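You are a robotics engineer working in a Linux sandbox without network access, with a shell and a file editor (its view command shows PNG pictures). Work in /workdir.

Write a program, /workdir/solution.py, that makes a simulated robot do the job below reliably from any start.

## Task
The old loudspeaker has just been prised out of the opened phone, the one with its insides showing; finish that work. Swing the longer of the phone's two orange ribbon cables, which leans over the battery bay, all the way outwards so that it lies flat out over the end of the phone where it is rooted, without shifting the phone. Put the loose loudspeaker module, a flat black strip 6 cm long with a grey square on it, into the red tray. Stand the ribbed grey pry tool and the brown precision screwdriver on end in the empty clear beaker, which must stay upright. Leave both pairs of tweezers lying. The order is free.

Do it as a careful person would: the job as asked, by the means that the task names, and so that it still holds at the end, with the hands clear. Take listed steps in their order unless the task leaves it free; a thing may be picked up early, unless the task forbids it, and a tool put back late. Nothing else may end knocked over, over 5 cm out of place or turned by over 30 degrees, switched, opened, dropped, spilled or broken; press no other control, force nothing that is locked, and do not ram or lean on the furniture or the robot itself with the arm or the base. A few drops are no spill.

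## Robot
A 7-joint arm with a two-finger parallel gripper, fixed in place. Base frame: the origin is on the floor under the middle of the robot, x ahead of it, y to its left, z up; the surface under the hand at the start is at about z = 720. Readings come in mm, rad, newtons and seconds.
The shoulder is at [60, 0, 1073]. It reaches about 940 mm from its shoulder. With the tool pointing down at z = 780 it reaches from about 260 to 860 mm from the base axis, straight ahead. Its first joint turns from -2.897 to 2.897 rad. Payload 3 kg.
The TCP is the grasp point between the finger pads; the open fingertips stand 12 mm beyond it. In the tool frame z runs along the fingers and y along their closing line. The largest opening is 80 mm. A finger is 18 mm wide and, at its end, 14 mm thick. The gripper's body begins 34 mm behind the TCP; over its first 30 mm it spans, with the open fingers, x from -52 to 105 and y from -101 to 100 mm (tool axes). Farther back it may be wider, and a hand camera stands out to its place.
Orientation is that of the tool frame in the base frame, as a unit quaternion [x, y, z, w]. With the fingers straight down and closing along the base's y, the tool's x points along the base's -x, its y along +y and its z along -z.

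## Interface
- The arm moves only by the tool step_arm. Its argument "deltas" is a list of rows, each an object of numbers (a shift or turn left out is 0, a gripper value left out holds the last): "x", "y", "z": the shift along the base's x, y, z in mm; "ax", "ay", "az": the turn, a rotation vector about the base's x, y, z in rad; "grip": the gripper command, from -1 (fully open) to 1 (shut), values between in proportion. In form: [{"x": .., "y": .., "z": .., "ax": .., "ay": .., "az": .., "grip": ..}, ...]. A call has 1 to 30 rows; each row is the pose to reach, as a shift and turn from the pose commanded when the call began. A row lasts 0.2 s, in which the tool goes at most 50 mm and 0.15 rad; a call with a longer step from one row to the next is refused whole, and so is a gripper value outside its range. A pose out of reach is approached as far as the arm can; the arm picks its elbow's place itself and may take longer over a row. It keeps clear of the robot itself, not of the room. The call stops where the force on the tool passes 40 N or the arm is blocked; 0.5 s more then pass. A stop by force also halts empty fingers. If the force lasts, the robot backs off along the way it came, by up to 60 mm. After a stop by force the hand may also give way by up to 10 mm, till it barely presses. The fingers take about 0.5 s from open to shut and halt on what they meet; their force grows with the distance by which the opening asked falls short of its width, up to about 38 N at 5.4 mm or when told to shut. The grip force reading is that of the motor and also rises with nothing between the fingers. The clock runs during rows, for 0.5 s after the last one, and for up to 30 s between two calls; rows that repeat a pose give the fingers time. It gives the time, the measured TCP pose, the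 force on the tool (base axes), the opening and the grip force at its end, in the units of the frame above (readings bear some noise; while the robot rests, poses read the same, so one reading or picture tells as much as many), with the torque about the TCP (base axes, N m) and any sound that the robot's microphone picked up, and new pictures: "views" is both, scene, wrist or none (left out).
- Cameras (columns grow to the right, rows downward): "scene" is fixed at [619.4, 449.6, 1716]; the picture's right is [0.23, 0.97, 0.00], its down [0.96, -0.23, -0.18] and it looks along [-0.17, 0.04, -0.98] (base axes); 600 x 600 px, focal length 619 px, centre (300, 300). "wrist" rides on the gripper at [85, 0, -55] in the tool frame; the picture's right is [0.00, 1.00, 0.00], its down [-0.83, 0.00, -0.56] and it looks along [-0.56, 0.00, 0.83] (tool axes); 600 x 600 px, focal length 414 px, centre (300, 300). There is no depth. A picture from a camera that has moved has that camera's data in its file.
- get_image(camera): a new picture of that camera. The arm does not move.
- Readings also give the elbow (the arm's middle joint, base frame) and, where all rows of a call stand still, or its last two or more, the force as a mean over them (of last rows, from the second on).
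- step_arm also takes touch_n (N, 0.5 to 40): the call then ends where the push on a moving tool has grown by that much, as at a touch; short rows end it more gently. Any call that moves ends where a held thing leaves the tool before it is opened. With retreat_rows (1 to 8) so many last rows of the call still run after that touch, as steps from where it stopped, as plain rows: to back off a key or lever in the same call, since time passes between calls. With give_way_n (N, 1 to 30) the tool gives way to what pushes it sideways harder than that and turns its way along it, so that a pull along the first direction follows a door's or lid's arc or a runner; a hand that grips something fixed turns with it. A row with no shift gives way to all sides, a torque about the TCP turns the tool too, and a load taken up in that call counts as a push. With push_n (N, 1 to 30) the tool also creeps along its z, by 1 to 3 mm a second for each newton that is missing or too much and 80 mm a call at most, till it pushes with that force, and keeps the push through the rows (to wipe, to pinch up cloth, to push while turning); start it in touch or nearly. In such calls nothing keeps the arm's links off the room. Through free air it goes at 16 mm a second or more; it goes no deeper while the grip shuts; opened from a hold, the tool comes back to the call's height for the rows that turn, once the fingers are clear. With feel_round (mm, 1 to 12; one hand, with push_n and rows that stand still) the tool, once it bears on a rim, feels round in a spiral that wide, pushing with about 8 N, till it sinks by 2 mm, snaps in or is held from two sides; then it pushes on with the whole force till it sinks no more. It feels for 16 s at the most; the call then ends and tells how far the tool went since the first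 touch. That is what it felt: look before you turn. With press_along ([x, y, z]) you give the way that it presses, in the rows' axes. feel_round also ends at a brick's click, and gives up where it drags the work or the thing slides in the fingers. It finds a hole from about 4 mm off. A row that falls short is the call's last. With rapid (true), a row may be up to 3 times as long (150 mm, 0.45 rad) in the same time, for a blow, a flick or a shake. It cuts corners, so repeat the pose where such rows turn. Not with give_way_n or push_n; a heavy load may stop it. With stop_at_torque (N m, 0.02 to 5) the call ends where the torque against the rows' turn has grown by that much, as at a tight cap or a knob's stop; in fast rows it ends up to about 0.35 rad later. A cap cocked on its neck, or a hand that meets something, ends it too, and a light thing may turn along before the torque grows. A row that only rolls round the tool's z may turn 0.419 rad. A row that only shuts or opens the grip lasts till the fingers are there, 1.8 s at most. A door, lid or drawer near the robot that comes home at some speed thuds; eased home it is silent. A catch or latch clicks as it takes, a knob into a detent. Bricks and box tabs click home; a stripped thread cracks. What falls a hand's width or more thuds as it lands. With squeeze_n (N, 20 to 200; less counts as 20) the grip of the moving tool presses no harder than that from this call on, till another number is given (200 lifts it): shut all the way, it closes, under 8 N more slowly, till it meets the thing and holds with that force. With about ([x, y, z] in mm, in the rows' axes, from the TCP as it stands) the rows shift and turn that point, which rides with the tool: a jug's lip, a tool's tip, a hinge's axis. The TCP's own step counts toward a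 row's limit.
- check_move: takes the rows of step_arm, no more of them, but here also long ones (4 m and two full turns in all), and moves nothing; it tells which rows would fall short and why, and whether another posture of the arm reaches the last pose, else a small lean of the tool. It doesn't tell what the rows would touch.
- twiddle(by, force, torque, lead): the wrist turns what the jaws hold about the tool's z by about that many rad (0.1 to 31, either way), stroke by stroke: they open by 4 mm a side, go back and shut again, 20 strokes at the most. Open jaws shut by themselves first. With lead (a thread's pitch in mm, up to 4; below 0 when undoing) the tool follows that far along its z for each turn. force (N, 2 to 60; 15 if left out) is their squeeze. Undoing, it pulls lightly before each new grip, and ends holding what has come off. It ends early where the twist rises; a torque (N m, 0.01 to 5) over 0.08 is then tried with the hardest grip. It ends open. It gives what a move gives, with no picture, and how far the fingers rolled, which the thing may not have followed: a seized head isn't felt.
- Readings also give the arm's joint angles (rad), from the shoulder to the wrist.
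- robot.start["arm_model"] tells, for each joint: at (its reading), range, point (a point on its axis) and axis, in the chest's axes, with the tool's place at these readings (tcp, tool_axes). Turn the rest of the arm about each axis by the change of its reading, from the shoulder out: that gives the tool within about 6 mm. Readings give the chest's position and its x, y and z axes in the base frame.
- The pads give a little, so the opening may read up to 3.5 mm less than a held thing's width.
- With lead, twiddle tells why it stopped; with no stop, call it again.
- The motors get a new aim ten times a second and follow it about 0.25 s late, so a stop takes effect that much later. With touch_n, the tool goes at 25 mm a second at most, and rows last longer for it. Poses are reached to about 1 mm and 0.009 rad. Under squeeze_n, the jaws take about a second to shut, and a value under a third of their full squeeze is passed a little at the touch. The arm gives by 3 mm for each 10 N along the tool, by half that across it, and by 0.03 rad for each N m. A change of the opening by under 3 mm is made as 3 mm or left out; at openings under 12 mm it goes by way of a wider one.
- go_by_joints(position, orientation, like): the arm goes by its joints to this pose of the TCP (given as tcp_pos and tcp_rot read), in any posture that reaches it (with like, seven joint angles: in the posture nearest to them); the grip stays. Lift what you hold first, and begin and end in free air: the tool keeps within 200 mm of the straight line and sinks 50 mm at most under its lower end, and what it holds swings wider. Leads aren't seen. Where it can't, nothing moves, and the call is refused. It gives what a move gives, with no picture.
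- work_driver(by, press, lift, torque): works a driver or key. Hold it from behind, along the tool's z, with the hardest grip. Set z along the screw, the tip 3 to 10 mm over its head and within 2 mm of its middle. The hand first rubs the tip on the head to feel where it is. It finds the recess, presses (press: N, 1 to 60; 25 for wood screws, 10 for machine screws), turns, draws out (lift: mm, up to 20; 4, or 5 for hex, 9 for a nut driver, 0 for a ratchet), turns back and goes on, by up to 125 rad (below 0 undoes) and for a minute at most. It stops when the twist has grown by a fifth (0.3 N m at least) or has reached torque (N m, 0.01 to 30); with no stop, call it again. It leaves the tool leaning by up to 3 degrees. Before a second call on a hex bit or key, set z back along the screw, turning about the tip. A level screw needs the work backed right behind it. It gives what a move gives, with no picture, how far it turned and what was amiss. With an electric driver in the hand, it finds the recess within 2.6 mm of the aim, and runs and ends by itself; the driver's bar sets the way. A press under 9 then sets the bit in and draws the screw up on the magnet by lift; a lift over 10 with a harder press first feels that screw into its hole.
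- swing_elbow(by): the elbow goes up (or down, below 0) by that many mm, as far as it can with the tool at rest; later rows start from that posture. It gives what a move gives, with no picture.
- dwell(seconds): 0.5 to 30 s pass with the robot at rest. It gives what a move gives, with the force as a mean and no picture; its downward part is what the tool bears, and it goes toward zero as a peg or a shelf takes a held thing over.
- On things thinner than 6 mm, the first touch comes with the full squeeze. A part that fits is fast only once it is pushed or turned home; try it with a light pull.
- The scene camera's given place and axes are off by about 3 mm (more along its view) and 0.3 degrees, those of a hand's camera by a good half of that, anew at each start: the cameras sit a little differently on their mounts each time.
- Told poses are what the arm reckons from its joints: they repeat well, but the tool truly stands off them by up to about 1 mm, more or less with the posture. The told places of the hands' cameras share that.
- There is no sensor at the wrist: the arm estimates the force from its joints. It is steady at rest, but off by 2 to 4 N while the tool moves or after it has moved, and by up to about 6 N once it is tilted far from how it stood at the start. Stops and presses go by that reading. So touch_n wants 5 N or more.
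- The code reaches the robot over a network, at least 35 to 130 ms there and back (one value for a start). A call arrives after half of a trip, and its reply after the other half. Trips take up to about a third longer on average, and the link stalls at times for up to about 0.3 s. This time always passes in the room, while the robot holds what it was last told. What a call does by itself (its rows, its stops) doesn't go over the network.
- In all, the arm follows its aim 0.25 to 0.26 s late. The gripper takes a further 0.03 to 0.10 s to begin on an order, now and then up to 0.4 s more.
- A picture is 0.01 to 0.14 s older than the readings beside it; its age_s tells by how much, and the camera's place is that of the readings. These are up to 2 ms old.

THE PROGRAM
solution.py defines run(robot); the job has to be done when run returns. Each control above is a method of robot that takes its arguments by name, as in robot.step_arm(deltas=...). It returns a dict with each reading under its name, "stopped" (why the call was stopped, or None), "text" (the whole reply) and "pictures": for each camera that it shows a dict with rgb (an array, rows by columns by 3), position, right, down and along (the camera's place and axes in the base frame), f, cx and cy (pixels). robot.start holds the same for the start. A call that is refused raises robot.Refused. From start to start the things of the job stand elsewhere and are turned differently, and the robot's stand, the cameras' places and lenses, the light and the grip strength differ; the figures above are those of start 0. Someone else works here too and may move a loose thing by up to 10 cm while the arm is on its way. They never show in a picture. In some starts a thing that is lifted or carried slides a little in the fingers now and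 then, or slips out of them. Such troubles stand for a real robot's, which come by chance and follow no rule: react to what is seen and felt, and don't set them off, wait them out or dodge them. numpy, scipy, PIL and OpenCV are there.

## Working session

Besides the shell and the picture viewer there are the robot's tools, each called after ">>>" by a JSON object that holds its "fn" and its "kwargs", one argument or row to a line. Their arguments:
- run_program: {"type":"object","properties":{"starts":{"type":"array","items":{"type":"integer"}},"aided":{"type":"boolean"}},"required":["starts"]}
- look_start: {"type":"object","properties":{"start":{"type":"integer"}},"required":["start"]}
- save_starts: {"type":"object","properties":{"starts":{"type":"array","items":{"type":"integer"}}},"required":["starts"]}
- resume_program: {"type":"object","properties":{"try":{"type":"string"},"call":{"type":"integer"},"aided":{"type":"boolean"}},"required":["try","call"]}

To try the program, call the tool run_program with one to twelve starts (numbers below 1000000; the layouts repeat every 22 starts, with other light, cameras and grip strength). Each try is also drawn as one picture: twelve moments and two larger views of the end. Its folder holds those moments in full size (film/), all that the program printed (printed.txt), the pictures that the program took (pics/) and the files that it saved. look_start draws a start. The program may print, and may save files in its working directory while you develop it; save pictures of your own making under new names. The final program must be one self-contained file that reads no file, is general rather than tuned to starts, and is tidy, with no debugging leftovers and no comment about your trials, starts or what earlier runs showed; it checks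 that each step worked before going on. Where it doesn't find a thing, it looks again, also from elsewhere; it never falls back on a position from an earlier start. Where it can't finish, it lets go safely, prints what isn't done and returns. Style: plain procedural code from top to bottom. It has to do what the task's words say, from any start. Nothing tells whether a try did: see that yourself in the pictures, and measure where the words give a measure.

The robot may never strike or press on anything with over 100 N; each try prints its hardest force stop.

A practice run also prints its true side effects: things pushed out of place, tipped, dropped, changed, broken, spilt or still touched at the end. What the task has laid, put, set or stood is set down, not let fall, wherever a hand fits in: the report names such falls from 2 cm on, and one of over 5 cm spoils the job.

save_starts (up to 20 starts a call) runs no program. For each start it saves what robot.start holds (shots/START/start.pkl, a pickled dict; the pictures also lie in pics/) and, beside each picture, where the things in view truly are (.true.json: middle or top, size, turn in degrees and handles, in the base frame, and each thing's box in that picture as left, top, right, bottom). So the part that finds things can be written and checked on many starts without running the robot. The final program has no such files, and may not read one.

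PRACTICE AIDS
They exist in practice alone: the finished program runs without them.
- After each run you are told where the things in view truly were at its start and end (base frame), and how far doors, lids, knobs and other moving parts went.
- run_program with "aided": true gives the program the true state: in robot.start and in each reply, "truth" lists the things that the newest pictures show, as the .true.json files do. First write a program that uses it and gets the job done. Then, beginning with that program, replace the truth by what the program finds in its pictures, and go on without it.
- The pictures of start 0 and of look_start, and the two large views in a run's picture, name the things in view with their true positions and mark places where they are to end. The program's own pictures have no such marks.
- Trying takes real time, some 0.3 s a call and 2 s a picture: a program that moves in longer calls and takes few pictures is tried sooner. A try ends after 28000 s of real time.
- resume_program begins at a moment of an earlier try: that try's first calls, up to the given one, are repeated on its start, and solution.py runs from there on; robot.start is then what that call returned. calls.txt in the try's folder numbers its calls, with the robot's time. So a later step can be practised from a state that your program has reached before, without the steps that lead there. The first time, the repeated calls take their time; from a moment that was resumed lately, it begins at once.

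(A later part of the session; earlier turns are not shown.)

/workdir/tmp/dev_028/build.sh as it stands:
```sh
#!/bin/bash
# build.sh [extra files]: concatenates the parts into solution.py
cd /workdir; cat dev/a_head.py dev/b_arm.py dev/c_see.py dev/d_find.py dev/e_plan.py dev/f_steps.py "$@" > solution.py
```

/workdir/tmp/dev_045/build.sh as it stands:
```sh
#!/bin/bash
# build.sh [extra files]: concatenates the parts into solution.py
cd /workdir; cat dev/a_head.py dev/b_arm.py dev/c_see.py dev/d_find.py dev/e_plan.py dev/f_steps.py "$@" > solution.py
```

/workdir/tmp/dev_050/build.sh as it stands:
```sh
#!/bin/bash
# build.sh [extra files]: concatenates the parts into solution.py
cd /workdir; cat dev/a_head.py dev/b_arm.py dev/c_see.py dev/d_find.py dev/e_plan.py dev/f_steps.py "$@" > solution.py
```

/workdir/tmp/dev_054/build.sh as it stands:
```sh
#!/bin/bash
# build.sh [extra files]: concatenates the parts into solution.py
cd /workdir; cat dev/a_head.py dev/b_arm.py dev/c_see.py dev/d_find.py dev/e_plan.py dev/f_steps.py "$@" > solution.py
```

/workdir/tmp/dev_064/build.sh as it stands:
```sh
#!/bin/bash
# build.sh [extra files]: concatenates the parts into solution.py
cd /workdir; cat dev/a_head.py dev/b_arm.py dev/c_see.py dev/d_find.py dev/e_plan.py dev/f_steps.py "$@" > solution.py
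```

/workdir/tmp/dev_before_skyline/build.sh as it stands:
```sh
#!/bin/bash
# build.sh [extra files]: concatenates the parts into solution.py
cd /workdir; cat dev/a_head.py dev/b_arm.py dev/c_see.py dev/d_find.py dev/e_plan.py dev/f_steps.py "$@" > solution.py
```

```bash
cd /workdir && grep -v "search\|sound" runs/065_start1060/log.txt | cut -c1-220; python3 - <<'E'
def rd(p):
    L=[l.split() for l in open(p)]
    t=[float(l[1]) for l in L]
    return [(l[0],l[3][:3],round(b-a,1)) for l,a,b in zip(L,[0]+t,t)]
a,b=rd('runs/064_start1060/calls.txt'),rd('runs/065_start1060/calls.txt')
for i in range(max(len(a),len(b))):
    x=a[i] if i<len(a) else None; y=b[i] if i<len(b) else None
    if not x or not y or x[1]!=y[1] or abs(x[2]-y[2])>0.6: print(x,y)
E
```

```text
   13 survey done cpu 7
   18   plan 0.2 [ 57.8  31.4  25.9 -19.5  10.6] z [ -2 -64 -76] roll 0.00 [428.7 490.2 762.6] {'opening': 0.0, 'hand': [0.7, 0.0, 0.0, -0.5]}
   29   confirm opened phone v3 0.75 [ 1. -1.] 0.002 
   45 swing_cable done cpu 11
   51   cable -2.0 v4 None
   51 check_cable done cpu 12
   58 survey done cpu 18
   72   plan 0.2 [16.3 24.6 62.5 62.5 29.5] z [   9    0 -100] roll 0.00 [534.5 449.6 732.7] {'opening': 35.0, 'final': 1.0}
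   83   confirm loudspeaker v8 0.80 [ 1.  -0.3] 0.002 
   89   lower -0.2 touch [2.1, -0.3, 2.3]
   90   grip 0.0 -> 19.8 39.2 [0.74, 0.83, 0.02, 1.78, -0.16, 0.47, 0.89]
   92   plan 0.5 [99.   9.4 47.5 25.  99. ] z [   5   -7 -100] roll -0.00 [660.  235.4 735.7] {'opening': 33.0}
   92   route 42 42 42 41 30 30 30 55 55 55 55 55 55 55 30 30 33
  103   lower 0.6 touch [0.6, -1.0, 0.8]
  105   grip 32.8 -> 32.5 0.1 [0.57, 0.82, -0.18, 1.8, 0.11, 0.52, 1.32]
  106 stow_speaker done cpu 25
  110 check_speaker done cpu 26
  124 survey done cpu 32
  131   plan 5.2 [ 71.6  99.    7.2 -28.5   1.6] z [ 14  19 -97] roll -0.23 [458.9 573.1 737. ] {'opening': 17.5, 'final': 0.0}
  143   confirm screwdriver v13 0.65 [-0.7 -0.9] -0.003 
  150   lower -0.3 touch [1.1, -0.2, 1.0]
  151   grip 0.0 -> 8.4 39.0 [0.9, 0.9, 0.06, 1.71, -0.17, 0.3, -1.41]
  153   plan 0.8 [99.  99.  99.  99.  13.1] z [ 23   3 -97] roll -0.24 [308.4 506.1 736.8] {'opening': 24.0}
  153   route 30 30 30 30 30 30 30 30 31
  162   lower 0.2 touch [-0.2, 0.1, 1.8]
  164   grip 21.4 -> 21.4 0.1 [1.5, 0.69, -0.33, 2.18, -0.05, 0.2, -0.42]
  170   plan 0.1 [99.  99.  99.  99.  -1.5] z [-10  70 -71] roll 0.00 [312.6 489.4 734.9] {'opening': 23.0, 'final': 1.0}
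  189   confirm screwdriver v16 0.58 [-0.3 -1.7] -0.000 
  196   lower -0.5 touch [2.0, 1.0, 1.1]
  197   grip 0.0 -> 8.7 39.3 [1.31, 0.67, -0.26, 2.18, 2.18, 0.68, 0.5]
  199   plan 3.7 [ 5.6 99.  72.4 -2.5 99. ] z [ 29  50 -81] roll 0.00 [644.1 564.  831.3] {'drop': 8.0, 'opening': 20.0}
  199   route 32 33 33 33 34 34 34 34 35 35 35 35 35 35 35 34 34 39 57 80 109 137 136 135 135 135 135 135 135 135
  213   walls v18 0.94
  218   lower 0.6 free [1.6, 0.4, -0.3]
  219   grip 20.0 -> 19.8 0.1 [1.13, 1.04, -0.46, 1.34, 1.29, 0.43, -1.14]
  220 stand_tool done cpu 50
  227   standing screwdriver v19 0.81 [-29.6  14.7] [ 19.  -15.7]
  227 check_tool done cpu 51
  235 survey done cpu 57
  247   plan 4.4 [ 99.   99.    5.1 -14.1   1.5] z [  2  14 -99] roll 0.14 [406.9 633.4 735. ] {'opening': 16.5, 'final': 0.0}
  260   confirm pry tool v22 0.54 [0.1 0.8] 0.004 
  267   lower -0.3 touch [0.5, -0.3, 1.2]
  268   grip 0.0 -> 7.8 38.8 [1.25, 0.99, -0.22, 1.5, 0.41, 0.56, 0.97]
  272   plan 1.1 [99.  99.  19.5  5.   2.3] z [-14   3 -99] roll 0.14 [299.2 519.9 734.7] {'opening': 23.0}
  272   route 88 89 87 30 30 30 30 30 30 30 30 30 30 30 30 30
  283   lower 0.1 touch [0.2, -0.6, 0.9]
  285   grip 20.8 -> 20.5 0.1 [0.95, 0.7, 0.16, 2.05, 0.08, 0.45, -0.41]
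  291   plan 0.6 [99.  99.  36.  17.5 -1.5] z [-10 -63 -77] roll -0.00 [302.4 561.6 735. ] {'opening': 22.0, 'final': 1.0}
  302   confirm pry tool v25 0.82 [-1.3  0.2] 0.002 
  309   lower -0.8 touch [0.4, -0.5, 0.5]
  310   grip 0.0 -> 7.8 38.7 [1.16, 1.16, 0.08, 1.09, -0.19, 1.59, -0.13]
  312   plan 3.6 [  8.5  99.   42.3 -10.   99. ] z [ 69 -19 -70] roll 0.00 [642.8 577.1 858.2] {'drop': 8.0, 'opening': 20.0}
  312   route 71 72 74 68 62 41 37 37 37 37 61 82 99 100 127 166 179 178 177 176 175 175
  326   walls v27 1.00
  330   lower -0.6 free [0.0, 0.3, -1.1]
  332   grip 20.0 -> 19.8 0.1 [1.18, 1.11, -0.49, 1.14, -0.47, 0.73, 1.6]
  333 stand_tool done cpu 74
  338   standing pry tool v28 0.92 [-14.3  29.3] [ 38.1 -21.7]
  338 check_tool done cpu 75
  349   cable -2.5 v29 None
  349 check_cable done cpu 76
  352 check_speaker done cpu 77
  356   standing screwdriver v31 0.83 [-29.6  14.7] [ 21.4 -20.7]
  356 check_tool done cpu 78
  358   standing pry tool v32 0.86 [-14.3  29.3] [ 38.1 -21.7]
  358 check_tool done cpu 79
('3', 'ste', 8.1) ('3', 'ste', 8.8)
('5', 'ste', 6.2) ('5', 'ste', 5.3)
('20', 'ste', 8.9) ('20', 'ste', 9.7)
('24', 'ste', 7.9) ('24', 'ste', 5.2)
('25', 'ste', 1.1) ('25', 'ste', 5.4)
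('26', 'ste', 5.2) ('26', 'get', 0.0)
('27', 'get', 0.0) ('27', 'ste', 0.9)
('28', 'ste', 0.9) ('28', 'ste', 2.8)
('30', 'ste', 2.8) ('30', 'ste', 1.2)
('32', 'ste', 1.6) ('32', 'ste', 3.3)
('33', 'ste', 2.9) ('33', 'ste', 3.7)
('34', 'ste', 3.8) ('34', 'ste', 1.6)
('35', 'ste', 1.5) ('35', 'ste', 2.6)
('36', 'ste', 2.7) ('36', 'ste', 0.8)
('41', 'ste', 1.8) ('41', 'get', 0.1)
('42', 'get', 0.0) ('42', 'ste', 6.3)
('43', 'ste', 6.3) ('43', 'get', 0.1)
('44', 'get', 0.1) ('44', 'ste', 8.0)
('45', 'ste', 17.9) ('45', 'get', 0.1)
('46', 'get', 0.0) ('46', 'ste', 7.0)
('47', 'ste', 5.3) ('47', 'get', 0.0)
('48', 'ste', 5.3) ('48', 'ste', 6.2)
('49', 'get', 0.1) ('49', 'ste', 5.3)
('50', 'ste', 1.3) ('50', 'get', 0.2)
('51', 'ste', 2.8) ('51', 'ste', 1.1)
('53', 'ste', 1.2) ('53', 'ste', 2.8)
('54', 'get', 0.1) ('54', 'ste', 1.1)
('55', 'ste', 1.8) ('55', 'get', 0.1)
('56', 'ste', 2.9) ('56', 'ste', 1.8)
('59', 'ste', 2.5) ('59', 'ste', 1.6)
('60', 'ste', 0.8) ('60', 'ste', 2.6)
('65', 'get', 0.0) ('65', 'ste', 2.9)
('66', 'ste', 8.4) ('66', 'get', 0.1)
('67', 'ste', 2.6) ('67', 'ste', 10.6)
('68', 'ste', 5.3) ('68', 'ste', 3.4)
('69', 'get', 0.1) ('69', 'ste', 5.2)
('70', 'ste', 1.1) ('70', 'get', 0.1)
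('71', 'ste', 2.8) ('71', 'ste', 1.1)
('73', 'ste', 1.2) ('73', 'ste', 2.9)
('74', 'get', 0.1) ('74', 'ste', 1.1)
('75', 'ste', 1.7) ('75', 'get', 0.1)
('76', 'ste', 3.7) ('76', 'ste', 1.7)
('77', 'ste', 6.2) ('77', 'ste', 4.2)
('78', 'ste', 3.7) ('78', 'ste', 6.4)
('79', 'get', 0.1) ('79', 'ste', 3.7)
('80', 'ste', 2.3) ('80', 'get', 0.1)
('82', 'ste', 1.2) ('82', 'ste', 2.0)
('85', 'ste', 4.6) ('85', 'ste', 1.2)
('86', 'get', 0.0) ('86', 'ste', 5.3)
('87', 'ste', 5.6) ('87', 'get', 0.1)
('88', 'get', 0.1) ('88', 'ste', 7.7)
('89', 'ste', 11.7) ('89', 'ste', 0.8)
('91', 'ste', 10.3) ('91', 'ste', 12.0)
('92', 'ste', 2.9) ('92', 'get', 0.1)
('93', 'ste', 5.4) ('93', 'ste', 7.3)
('94', 'get', 0.0) ('94', 'ste', 5.4)
('95', 'ste', 1.1) ('95', 'get', 0.0)
('96', 'ste', 2.7) ('96', 'ste', 1.3)
('98', 'ste', 1.1) ('98', 'ste', 2.9)
('99', 'get', 0.1) ('99', 'ste', 1.1)
('100', 'ste', 2.1) ('100', 'get', 0.1)
('102', 'ste', 4.0) ('102', 'ste', 1.5)
('104', 'ste', 1.6) ('104', 'ste', 4.4)
('105', 'ste', 2.4) ('105', 'ste', 1.5)
('106', 'ste', 0.7) ('106', 'ste', 2.5)
('111', 'get', 0.0) ('111', 'ste', 2.7)
('112', 'ste', 7.2) ('112', 'get', 0.1)
('114', 'get', 0.0) ('114', 'ste', 5.4)
('115', 'ste', 1.1) ('115', 'get', 0.0)
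('116', 'ste', 2.7) ('116', 'ste', 1.1)
('118', 'ste', 1.2) ('118', 'ste', 3.0)
('120', 'ste', 1.6) ('120', 'get', 0.1)
('121', 'ste', 3.0) ('121', 'ste', 1.9)
('122', 'ste', 6.5) ('122', 'ste', 3.1)
('123', 'ste', 5.8) ('123', 'ste', 5.0)
('124', 'get', 0.0) ('124', 'ste', 5.3)
('125', 'ste', 2.3) ('125', 'get', 0.1)
('127', 'ste', 1.4) ('127', 'ste', 2.1)
('130', 'ste', 2.2) ('130', 'ste', 1.2)
('131', 'get', 0.0) ('131', 'ste', 3.7)
('132', 'ste', 3.5) ('132', 'get', 0.0)
('133', 'get', 0.0) ('133', 'ste', 7.7)
('138', 'ste', 1.8) ('138', 'ste', 4.2)
None ('141', 'get', 0.1)
None ('142', 'ste', 1.8)
```

```bash
cd /workdir && cat > solution.py <<'E'
def run(robot):
    print(robot.start.get("stopped"), robot.start["tcp_pos"], robot.start["ft_force"])
E
```

```text
(no output)
```

>>> {"fn": "resume_program", "kwargs": {
  "try": "064_start1060",
  "call": 64
}}

```text
start 1060: the program ran to its end; ended at 174 s after 0 calls; force stops 0; side effects: none; picture: runs/066_start1060/film.png
truly, at the start (base frame, mm): wide orange flat cable middle [421.0, 400.0, 734.0], turned to 158.0 degrees (shut 0.0, open 180.0); old loudspeaker module middle [537.0, 450.0, 722.0], turned -90.0 degrees; red job tray middle [661.0, 235.0, 745.0], turned 94.0 degrees; ribbed pry tool middle [401.0, 635.0, 724.0], turned 171.0 degrees; clear water beaker middle [627.0, 497.0, 778.0], turned -66.0 degrees; precision screwdriver middle [439.0, 594.0, 726.0], turned -37.0 degrees
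truly, at the end (base frame, mm): wide orange flat cable middle [426.0, 366.0, 727.0], turned to 0.9 degrees (shut 0.0, open 180.0); old loudspeaker module middle [659.0, 235.0, 726.0], turned -146.0 degrees; red job tray middle [661.0, 235.0, 745.0], turned 94.0 degrees; ribbed pry tool middle [401.0, 635.0, 724.0], turned 171.0 degrees; clear water beaker middle [627.0, 497.0, 778.0], turned -66.0 degrees; precision screwdriver middle [305.0, 534.0, 726.0], turned -81.0 degrees; swivel cap middle [314.0, 476.0, 728.0], turned to -2.8 degrees (shut 0.0, open 360.0); fine tweezer leaf middle [385.0, 568.0, 724.0], turned to 8.2 degrees (shut 0.0, open 8.0); fine tweezers middle [393.0, 574.0, 724.0], turned -1.0 degrees; perforated tweezer leaf middle [391.0, 607.0, 726.0], turned to 1.7 degrees (shut 0.0, open 2.0); opened phone middle [396.0, 433.0, 724.0], turned -92.0 degrees; perforated tweezers middle [383.0, 612.0, 723.0], turned 147.0 degrees; short brown flat cable middle [371.0, 406.0, 723.0], turned to -0.0 degrees (shut 0.0, open 100.0); sim eject pin middle [467.0, 606.0, 720.0], turned -90.0 degrees; small steel bracket middle [492.0, 470.0, 720.0], turned -90.0 degrees; old blue toothbrush middle [397.0, 704.0, 727.0], turned -90.0 degrees
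truly, parts that move: wide orange flat cable turns from 0 (shut) to 180 (open) degrees: 158 at the start, 0.9 to 158 on the way, 0.9 at the end; old phone battery pull tab turns from -9 (shut) to 180 (open) degrees: -9 at the start, -9 to -9 on the way, -9 at the end; short brown flat cable turns from 0 (shut) to 100 (open) degrees: -0 at the start, -0 to -0 on the way, -0 at the end; wide cable middle turns from -25 (shut) to 1 (open) degrees: -7.1 at the start, -25 to -5.1 on the way, -5.1 at the end; wide cable plug turns from -25 (shut) to 1 (open) degrees: -11 at the start, -25 to 1 on the way, 1 at the end; ports drawer slides from 0 (shut) to 105 (open) mm: 0 at the start, 0 to 0 on the way, 0 at the end; cameras drawer slides from 0 (shut) to 105 (open) mm: 0 at the start, 0 to 0 on the way, 0 at the end; swivel cap turns from 0 (shut) to 360 (open) degrees: 0 at the start, -2.8 to 12 on the way, -2.8 at the end
None [316.2, 521.2, 909.0] [-0.2, -1.0, 0.9]
```

>>> {"fn": "resume_program", "kwargs": {
  "try": "064_start1060",
  "call": 126
}}

```text
start 1060: the program ran to its end; ended at 337 s after 0 calls; force stops 1, the hardest at 40 N; side effects: pry tool is still touched; picture: runs/067_start1060/film.png
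truly, at the start (base frame, mm): wide orange flat cable middle [421.0, 400.0, 734.0], turned to 158.0 degrees (shut 0.0, open 180.0); old loudspeaker module middle [537.0, 450.0, 722.0], turned -90.0 degrees; red job tray middle [661.0, 235.0, 745.0], turned 94.0 degrees; ribbed pry tool middle [401.0, 635.0, 724.0], turned 171.0 degrees; clear water beaker middle [627.0, 497.0, 778.0], turned -66.0 degrees; precision screwdriver middle [439.0, 594.0, 726.0], turned -37.0 degrees
truly, at the end (base frame, mm): wide orange flat cable middle [426.0, 366.0, 727.0], turned to 0.9 degrees (shut 0.0, open 180.0); old loudspeaker module middle [659.0, 235.0, 726.0], turned -146.0 degrees; red job tray middle [661.0, 235.0, 745.0], turned 94.0 degrees; ribbed pry tool middle [626.0, 482.0, 804.0], turned 166.0 degrees; clear water beaker middle [627.0, 497.0, 778.0], turned -66.0 degrees; precision screwdriver middle [638.0, 506.0, 777.0], turned 31.0 degrees; swivel cap middle [651.0, 514.0, 833.0], turned to 5.8 degrees (shut 0.0, open 360.0); blue flux box middle [561.0, 644.0, 750.0], turned -46.0 degrees; front camera module middle [480.0, 406.0, 722.0], turned -57.0 degrees; teal phone middle [785.0, 440.0, 724.0], turned -94.0 degrees; red phone middle [785.0, 550.0, 724.0], turned -82.0 degrees; solder paste box middle [529.0, 663.0, 738.0], turned -115.0 degrees; wipes box middle [602.0, 705.0, 761.0], turned -47.0 degrees; clear parts tub middle [560.0, 698.0, 750.0], turned -46.0 degrees; black port tester middle [602.0, 705.0, 736.0], turned -44.0 degrees; navy tin lid middle [499.0, 683.0, 736.0], turned -90.0 degrees
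truly, parts that move: wide orange flat cable turns from 0 (shut) to 180 (open) degrees: 158 at the start, 0.9 to 158 on the way, 0.9 at the end; swivel cap turns from 0 (shut) to 360 (open) degrees: -2.8 at the start, -2.8 to 5.9 on the way, 5.8 at the end; fine tweezer leaf turns from 0 (shut) to 8 (open) degrees: 8.2 at the start, 8.2 to 8.2 on the way, 8.2 at the end; perforated tweezer leaf turns from 0 (shut) to 2 (open) degrees: 1.7 at the start, 1.7 to 1.7 on the way, 1.7 at the end; short brown flat cable turns from 0 (shut) to 100 (open) degrees: -0 at the start, -0 to -0 on the way, -0 at the end; wide cable middle turns from -25 (shut) to 1 (open) degrees: -5.1 at the start, -5.1 to -5.1 on the way, -5.1 at the end; wide cable plug turns from -25 (shut) to 1 (open) degrees: 1 at the start, 1 to 1 on the way, 1 at the end; old phone battery pull tab turns from -9 (shut) to 180 (open) degrees: -9 at the start, -9 to -9 on the way, -9 at the end
stopped in row 11: the force on the tool changed by as much as was asked; the commanded pose now lies on the row's line, as far along as the tool got [620.6, 482.8, 857.9] [1.9, -0.8, 0.5]
```

>>> {"fn": "resume_program", "kwargs": {
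  "try": "064_start1060",
  "call": 100
}}

```text
start 1060: the program ran to its end; ended at 273 s after 0 calls; force stops 0; side effects: pry tool is still touched; picture: runs/068_start1060/film.png
truly, at the start (base frame, mm): wide orange flat cable middle [421.0, 400.0, 734.0], turned to 158.0 degrees (shut 0.0, open 180.0); old loudspeaker module middle [537.0, 450.0, 722.0], turned -90.0 degrees; red job tray middle [661.0, 235.0, 745.0], turned 94.0 degrees; ribbed pry tool middle [401.0, 635.0, 724.0], turned 171.0 degrees; clear water beaker middle [627.0, 497.0, 778.0], turned -66.0 degrees; precision screwdriver middle [439.0, 594.0, 726.0], turned -37.0 degrees
truly, at the end (base frame, mm): wide orange flat cable middle [426.0, 366.0, 727.0], turned to 0.9 degrees (shut 0.0, open 180.0); old loudspeaker module middle [659.0, 235.0, 726.0], turned -146.0 degrees; red job tray middle [661.0, 235.0, 745.0], turned 94.0 degrees; ribbed pry tool middle [425.0, 632.0, 727.0], turned 171.0 degrees; clear water beaker middle [627.0, 497.0, 778.0], turned -66.0 degrees; precision screwdriver middle [638.0, 506.0, 777.0], turned 31.0 degrees; perforated tweezer leaf middle [395.0, 607.0, 727.0], turned to 1.7 degrees (shut 0.0, open 2.0); perforated tweezers middle [387.0, 612.0, 725.0], turned 145.0 degrees; sim eject pin middle [467.0, 606.0, 720.0], turned -90.0 degrees; fine tweezers middle [393.0, 574.0, 724.0], turned -1.0 degrees; fine tweezer leaf middle [385.0, 568.0, 724.0], turned to 8.2 degrees (shut 0.0, open 8.0); black pry card middle [489.0, 683.0, 720.0], turned -90.0 degrees; old blue toothbrush middle [397.0, 704.0, 727.0], turned -90.0 degrees; navy tin lid middle [499.0, 683.0, 736.0], turned -90.0 degrees; navy tip cleaner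 tin middle [499.0, 683.0, 730.0], turned -90.0 degrees; solder paste box middle [529.0, 663.0, 738.0], turned -115.0 degrees
truly, parts that move: wide orange flat cable turns from 0 (shut) to 180 (open) degrees: 158 at the start, 0.9 to 158 on the way, 0.9 at the end; swivel cap turns from 0 (shut) to 360 (open) degrees: -2.8 at the start, -2.8 to 5.9 on the way, 5.9 at the end; fine tweezer leaf turns from 0 (shut) to 8 (open) degrees: 8.2 at the start, 8.2 to 8.2 on the way, 8.2 at the end; perforated tweezer leaf turns from 0 (shut) to 2 (open) degrees: 1.7 at the start, 1.7 to 1.7 on the way, 1.7 at the end; short brown flat cable turns from 0 (shut) to 100 (open) degrees: -0 at the start, -0 to -0 on the way, -0 at the end; wide cable middle turns from -25 (shut) to 1 (open) degrees: -5.1 at the start, -5.1 to -5.1 on the way, -5.1 at the end; wide cable plug turns from -25 (shut) to 1 (open) degrees: 1 at the start, 1 to 1 on the way, 1 at the end; old phone battery pull tab turns from -9 (shut) to 180 (open) degrees: -9 at the start, -9 to -9 on the way, -9 at the end
None [429.2, 629.0, 736.9] [1.7, -0.7, -0.5]
```

>>> {"fn": "resume_program", "kwargs": {
  "try": "064_start1060",
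  "call": 118
}}

```text
start 1060: the program ran to its end; ended at 313 s after 0 calls; force stops 1, the hardest at 40 N; side effects: pry tool is still touched; picture: runs/069_start1060/film.png
truly, at the start (base frame, mm): wide orange flat cable middle [421.0, 400.0, 734.0], turned to 158.0 degrees (shut 0.0, open 180.0); old loudspeaker module middle [537.0, 450.0, 722.0], turned -90.0 degrees; red job tray middle [661.0, 235.0, 745.0], turned 94.0 degrees; ribbed pry tool middle [401.0, 635.0, 724.0], turned 171.0 degrees; clear water beaker middle [627.0, 497.0, 778.0], turned -66.0 degrees; precision screwdriver middle [439.0, 594.0, 726.0], turned -37.0 degrees
truly, at the end (base frame, mm): wide orange flat cable middle [426.0, 366.0, 727.0], turned to 0.9 degrees (shut 0.0, open 180.0); old loudspeaker module middle [659.0, 235.0, 726.0], turned -146.0 degrees; red job tray middle [661.0, 235.0, 745.0], turned 94.0 degrees; ribbed pry tool middle [310.0, 529.0, 725.0], turned 96.0 degrees; clear water beaker middle [627.0, 497.0, 778.0], turned -66.0 degrees; precision screwdriver middle [638.0, 506.0, 777.0], turned 31.0 degrees; opened phone middle [396.0, 433.0, 724.0], turned -92.0 degrees; fine tweezer leaf middle [385.0, 568.0, 724.0], turned to 8.2 degrees (shut 0.0, open 8.0); fine tweezers middle [393.0, 574.0, 724.0], turned -1.0 degrees; perforated tweezer leaf middle [394.0, 607.0, 723.0], turned to 1.7 degrees (shut 0.0, open 2.0); perforated tweezers middle [387.0, 612.0, 721.0], turned 146.0 degrees; small steel bracket middle [492.0, 470.0, 720.0], turned -90.0 degrees; front camera module middle [480.0, 406.0, 722.0], turned -57.0 degrees; wide cable middle middle [435.0, 336.0, 726.0], turned to -5.1 degrees (shut -25.0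, open 1.0); sim eject pin middle [467.0, 606.0, 720.0], turned -90.0 degrees; wide cable plug middle [443.0, 306.0, 725.0], turned to 1.0 degrees (shut -25.0, open 1.0)
truly, parts that move: wide orange flat cable turns from 0 (shut) to 180 (open) degrees: 158 at the start, 0.9 to 158 on the way, 0.9 at the end; perforated tweezer leaf turns from 0 (shut) to 2 (open) degrees: 1.7 at the start, 1.7 to 1.7 on the way, 1.7 at the end; fine tweezer leaf turns from 0 (shut) to 8 (open) degrees: 8.2 at the start, 8.2 to 8.2 on the way, 8.2 at the end; short brown flat cable turns from 0 (shut) to 100 (open) degrees: -0 at the start, -0 to -0 on the way, -0 at the end; wide cable middle turns from -25 (shut) to 1 (open) degrees: -5.1 at the start, -5.1 to -5.1 on the way, -5.1 at the end; wide cable plug turns from -25 (shut) to 1 (open) degrees: 1 at the start, 1 to 1 on the way, 1 at the end
None [316.4, 474.5, 734.3] [2.1, 0.6, 1.1]
```

>>> {"fn": "resume_program", "kwargs": {
  "try": "064_start1060",
  "call": 103
}}

```text
start 1060: the program ran to its end; ended at 282 s after 0 calls; force stops 0; side effects: pry tool is still touched; picture: runs/070_start1060/film.png
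truly, at the start (base frame, mm): wide orange flat cable middle [421.0, 400.0, 734.0], turned to 158.0 degrees (shut 0.0, open 180.0); old loudspeaker module middle [537.0, 450.0, 722.0], turned -90.0 degrees; red job tray middle [661.0, 235.0, 745.0], turned 94.0 degrees; ribbed pry tool middle [401.0, 635.0, 724.0], turned 171.0 degrees; clear water beaker middle [627.0, 497.0, 778.0], turned -66.0 degrees; precision screwdriver middle [439.0, 594.0, 726.0], turned -37.0 degrees
truly, at the end (base frame, mm): wide orange flat cable middle [426.0, 366.0, 727.0], turned to 0.9 degrees (shut 0.0, open 180.0); old loudspeaker module middle [659.0, 235.0, 726.0], turned -146.0 degrees; red job tray middle [661.0, 235.0, 745.0], turned 94.0 degrees; ribbed pry tool middle [310.0, 530.0, 755.0], turned 96.0 degrees; clear water beaker middle [627.0, 497.0, 778.0], turned -66.0 degrees; precision screwdriver middle [638.0, 506.0, 777.0], turned 31.0 degrees; fine tweezer leaf middle [385.0, 568.0, 724.0], turned to 8.2 degrees (shut 0.0, open 8.0); fine tweezers middle [393.0, 574.0, 724.0], turned -1.0 degrees; perforated tweezer leaf middle [394.0, 607.0, 723.0], turned to 1.7 degrees (shut 0.0, open 2.0); perforated tweezers middle [387.0, 612.0, 721.0], turned 146.0 degrees; opened phone middle [396.0, 433.0, 724.0], turned -92.0 degrees; short brown flat cable middle [371.0, 406.0, 723.0], turned to -0.0 degrees (shut 0.0, open 100.0); sim eject pin middle [467.0, 606.0, 720.0], turned -90.0 degrees; small steel bracket middle [492.0, 470.0, 720.0], turned -90.0 degrees; old blue toothbrush middle [397.0, 704.0, 727.0], turned -90.0 degrees; front camera module middle [480.0, 406.0, 722.0], turned -57.0 degrees
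truly, parts that move: wide orange flat cable turns from 0 (shut) to 180 (open) degrees: 158 at the start, 0.9 to 158 on the way, 0.9 at the end; perforated tweezer leaf turns from 0 (shut) to 2 (open) degrees: 1.7 at the start, 1.7 to 1.7 on the way, 1.7 at the end; fine tweezer leaf turns from 0 (shut) to 8 (open) degrees: 8.2 at the start, 8.2 to 8.2 on the way, 8.2 at the end; short brown flat cable turns from 0 (shut) to 100 (open) degrees: -0 at the start, -0 to -0 on the way, -0 at the end
None [310.3, 525.7, 765.0] [1.6, -1.3, 0.3]
```

>>> {"fn": "resume_program", "kwargs": {
  "try": "064_start1060",
  "call": 113
}}

```text
start 1060: the program ran to its end; ended at 305 s after 0 calls; force stops 0; side effects: none; picture: runs/071_start1060/film.png
truly, at the start (base frame, mm): wide orange flat cable middle [421.0, 400.0, 734.0], turned to 158.0 degrees (shut 0.0, open 180.0); old loudspeaker module middle [537.0, 450.0, 722.0], turned -90.0 degrees; red job tray middle [661.0, 235.0, 745.0], turned 94.0 degrees; ribbed pry tool middle [401.0, 635.0, 724.0], turned 171.0 degrees; clear water beaker middle [627.0, 497.0, 778.0], turned -66.0 degrees; precision screwdriver middle [439.0, 594.0, 726.0], turned -37.0 degrees
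truly, at the end (base frame, mm): wide orange flat cable middle [426.0, 366.0, 727.0], turned to 0.9 degrees (shut 0.0, open 180.0); old loudspeaker module middle [659.0, 235.0, 726.0], turned -146.0 degrees; red job tray middle [661.0, 235.0, 745.0], turned 94.0 degrees; ribbed pry tool middle [310.0, 529.0, 724.0], turned 96.0 degrees; clear water beaker middle [627.0, 497.0, 778.0], turned -66.0 degrees; precision screwdriver middle [638.0, 506.0, 777.0], turned 31.0 degrees; opened phone middle [396.0, 433.0, 724.0], turned -92.0 degrees; short brown flat cable middle [371.0, 406.0, 723.0], turned to -0.0 degrees (shut 0.0, open 100.0); fine tweezer leaf middle [385.0, 568.0, 724.0], turned to 8.2 degrees (shut 0.0, open 8.0); fine tweezers middle [393.0, 574.0, 724.0], turned -1.0 degrees; perforated tweezer leaf middle [394.0, 607.0, 723.0], turned to 1.7 degrees (shut 0.0, open 2.0); perforated tweezers middle [387.0, 612.0, 721.0], turned 146.0 degrees; small steel bracket middle [492.0, 470.0, 720.0], turned -90.0 degrees; front camera module middle [480.0, 406.0, 722.0], turned -57.0 degrees; wide cable middle middle [435.0, 336.0, 726.0], turned to -5.1 degrees (shut -25.0, open 1.0); sim eject pin middle [467.0, 606.0, 720.0], turned -90.0 degrees
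truly, parts that move: wide orange flat cable turns from 0 (shut) to 180 (open) degrees: 158 at the start, 0.9 to 158 on the way, 0.9 at the end; perforated tweezer leaf turns from 0 (shut) to 2 (open) degrees: 1.7 at the start, 1.7 to 1.7 on the way, 1.7 at the end; fine tweezer leaf turns from 0 (shut) to 8 (open) degrees: 8.2 at the start, 8.2 to 8.2 on the way, 8.2 at the end; short brown flat cable turns from 0 (shut) to 100 (open) degrees: -0 at the start, -0 to -0 on the way, -0 at the end; wide cable middle turns from -25 (shut) to 1 (open) degrees: -5.1 at the start, -5.1 to -5.1 on the way, -5.1 at the end
None [314.2, 475.4, 794.6] [1.8, 0.9, 1.0]
```

>>> {"fn": "resume_program", "kwargs": {
  "try": "064_start1060",
  "call": 117
}}

```text
start 1060: the program ran to its end; ended at 312 s after 0 calls; force stops 1, the hardest at 40 N; side effects: none; picture: runs/072_start1060/film.png
truly, at the start (base frame, mm): wide orange flat cable middle [421.0, 400.0, 734.0], turned to 158.0 degrees (shut 0.0, open 180.0); old loudspeaker module middle [537.0, 450.0, 722.0], turned -90.0 degrees; red job tray middle [661.0, 235.0, 745.0], turned 94.0 degrees; ribbed pry tool middle [401.0, 635.0, 724.0], turned 171.0 degrees; clear water beaker middle [627.0, 497.0, 778.0], turned -66.0 degrees; precision screwdriver middle [439.0, 594.0, 726.0], turned -37.0 degrees
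truly, at the end (base frame, mm): wide orange flat cable middle [426.0, 366.0, 727.0], turned to 0.9 degrees (shut 0.0, open 180.0); old loudspeaker module middle [659.0, 235.0, 726.0], turned -146.0 degrees; red job tray middle [661.0, 235.0, 745.0], turned 94.0 degrees; ribbed pry tool middle [310.0, 529.0, 724.0], turned 96.0 degrees; clear water beaker middle [627.0, 497.0, 778.0], turned -66.0 degrees; precision screwdriver middle [638.0, 506.0, 777.0], turned 31.0 degrees; opened phone middle [396.0, 433.0, 724.0], turned -92.0 degrees; fine tweezer leaf middle [385.0, 568.0, 724.0], turned to 8.2 degrees (shut 0.0, open 8.0); fine tweezers middle [393.0, 574.0, 724.0], turned -1.0 degrees; perforated tweezer leaf middle [394.0, 607.0, 723.0], turned to 1.7 degrees (shut 0.0, open 2.0); perforated tweezers middle [387.0, 612.0, 721.0], turned 146.0 degrees; small steel bracket middle [492.0, 470.0, 720.0], turned -90.0 degrees; front camera module middle [480.0, 406.0, 722.0], turned -57.0 degrees; wide cable middle middle [435.0, 336.0, 726.0], turned to -5.1 degrees (shut -25.0, open 1.0); sim eject pin middle [467.0, 606.0, 720.0], turned -90.0 degrees; wide cable plug middle [443.0, 306.0, 725.0], turned to 1.0 degrees (shut -25.0, open 1.0)
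truly, parts that move: wide orange flat cable turns from 0 (shut) to 180 (open) degrees: 158 at the start, 0.9 to 158 on the way, 0.9 at the end; short brown flat cable turns from 0 (shut) to 100 (open) degrees: -0 at the start, -0 to -0 on the way, -0 at the end; fine tweezer leaf turns from 0 (shut) to 8 (open) degrees: 8.2 at the start, 8.2 to 8.2 on the way, 8.2 at the end; perforated tweezer leaf turns from 0 (shut) to 2 (open) degrees: 1.7 at the start, 1.7 to 1.7 on the way, 1.7 at the end; wide cable middle turns from -25 (shut) to 1 (open) degrees: -5.1 at the start, -5.1 to -5.1 on the way, -5.1 at the end; wide cable plug turns from -25 (shut) to 1 (open) degrees: 1 at the start, 1 to 1 on the way, 1 at the end
stopped in row 10: the force on the tool passed its limit at 40 N (the readings are from after the stop); the commanded pose is now the measured one [316.3, 474.4, 734.4] [2.2, 0.6, 0.7]
```

```bash
cd /workdir && cat > solution.py <<'E'
from scipy.spatial.transform import Rotation
import numpy as np
def run(robot):
    s = robot.start
    print(np.round(Rotation.from_quat(s["tcp_rot"]).as_matrix(), 3), s["tcp_pos"], s["ft_force"], s["wrist_torque"], s["joint angles"])
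    for k in range(12):
        r = robot.step_arm(deltas=[{"z": -1.2}] * 3)
        print(r["tcp_pos"], r["ft_force"], r["wrist_torque"], r["stopped"])
        if r["ft_force"][2] > 9: break
    robot.step_arm(deltas=[{"z": 10}] * 2)
E
```

```text
(no output)
```

>>> {"fn": "resume_program", "kwargs": {
  "try": "064_start1060",
  "call": 116
}}

```text
start 1060: the program ran to its end; ended at 321 s after 10 calls; force stops 0; side effects: none; picture: runs/073_start1060/film.png
truly, at the start (base frame, mm): wide orange flat cable middle [421.0, 400.0, 734.0], turned to 158.0 degrees (shut 0.0, open 180.0); old loudspeaker module middle [537.0, 450.0, 722.0], turned -90.0 degrees; red job tray middle [661.0, 235.0, 745.0], turned 94.0 degrees; ribbed pry tool middle [401.0, 635.0, 724.0], turned 171.0 degrees; clear water beaker middle [627.0, 497.0, 778.0], turned -66.0 degrees; precision screwdriver middle [439.0, 594.0, 726.0], turned -37.0 degrees
truly, at the end (base frame, mm): wide orange flat cable middle [426.0, 366.0, 727.0], turned to 0.9 degrees (shut 0.0, open 180.0); old loudspeaker module middle [659.0, 235.0, 726.0], turned -146.0 degrees; red job tray middle [661.0, 235.0, 745.0], turned 94.0 degrees; ribbed pry tool middle [310.0, 529.0, 724.0], turned 96.0 degrees; clear water beaker middle [627.0, 497.0, 778.0], turned -66.0 degrees; precision screwdriver middle [638.0, 506.0, 777.0], turned 31.0 degrees; opened phone middle [396.0, 433.0, 724.0], turned -92.0 degrees; fine tweezer leaf middle [385.0, 568.0, 724.0], turned to 8.2 degrees (shut 0.0, open 8.0); fine tweezers middle [393.0, 574.0, 724.0], turned -1.0 degrees; perforated tweezer leaf middle [394.0, 607.0, 723.0], turned to 1.7 degrees (shut 0.0, open 2.0); perforated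 tweezers middle [387.0, 612.0, 721.0], turned 146.0 degrees; small steel bracket middle [492.0, 470.0, 720.0], turned -90.0 degrees; front camera module middle [480.0, 406.0, 722.0], turned -57.0 degrees; wide cable middle middle [435.0, 336.0, 726.0], turned to -5.1 degrees (shut -25.0, open 1.0); sim eject pin middle [467.0, 606.0, 720.0], turned -90.0 degrees; wide cable plug middle [443.0, 306.0, 725.0], turned to 1.0 degrees (shut -25.0, open 1.0)
truly, parts that move: wide orange flat cable turns from 0 (shut) to 180 (open) degrees: 158 at the start, 0.9 to 158 on the way, 0.9 at the end; short brown flat cable turns from 0 (shut) to 100 (open) degrees: -0 at the start, -0 to -0 on the way, -0 at the end; fine tweezer leaf turns from 0 (shut) to 8 (open) degrees: 8.2 at the start, 8.2 to 8.2 on the way, 8.2 at the end; perforated tweezer leaf turns from 0 (shut) to 2 (open) degrees: 1.7 at the start, 1.7 to 1.7 on the way, 1.7 at the end; wide cable middle turns from -25 (shut) to 1 (open) degrees: -5.1 at the start, -5.1 to -5.1 on the way, -5.1 at the end; wide cable plug turns from -25 (shut) to 1 (open) degrees: 1 at the start, 1 to 1 on the way, 1 at the end
[[ 0.089 -0.995 -0.046]
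 [-0.863 -0.1    0.494]
 [-0.497 -0.005 -0.868]] [315.1, 474.5, 741.8] [1.4, -1.0, 0.3] [0.13, 0.18, -0.14] [0.82, 0.66, 0.314, 2.117, 1.908, 0.113, -2.527]
[316.0, 474.5, 740.4] [1.8, 0.2, 0.7] [0.01, 0.32, -0.04] None
[316.0, 474.6, 739.5] [1.6, -0.5, 1.1] [0.02, 0.27, -0.05] None
[315.7, 474.6, 738.6] [1.8, -0.8, 0.6] [0.15, 0.3, -0.01] None
[315.9, 474.4, 737.0] [2.5, 1.2, 0.4] [-0.03, 0.35, 0.09] None
[316.1, 474.4, 736.3] [1.9, 0.3, 1.1] [-0.02, 0.28, 0.04] None
[316.2, 474.5, 735.3] [1.8, 0.3, 1.0] [0.05, 0.27, 0.07] None
[316.1, 474.2, 734.5] [1.7, -0.1, 5.1] [0.11, 0.31, -0.02] None
[316.1, 474.2, 734.5] [1.6, -0.4, 7.9] [0.09, 0.36, 0.01] None
[316.1, 474.2, 734.5] [1.1, -0.9, 10.4] [0.09, 0.37, -0.01] None
```

```bash
cd /workdir && dev/build.sh && cmp solution.py tmp/solution_064.py && echo same
```

```text
same
```

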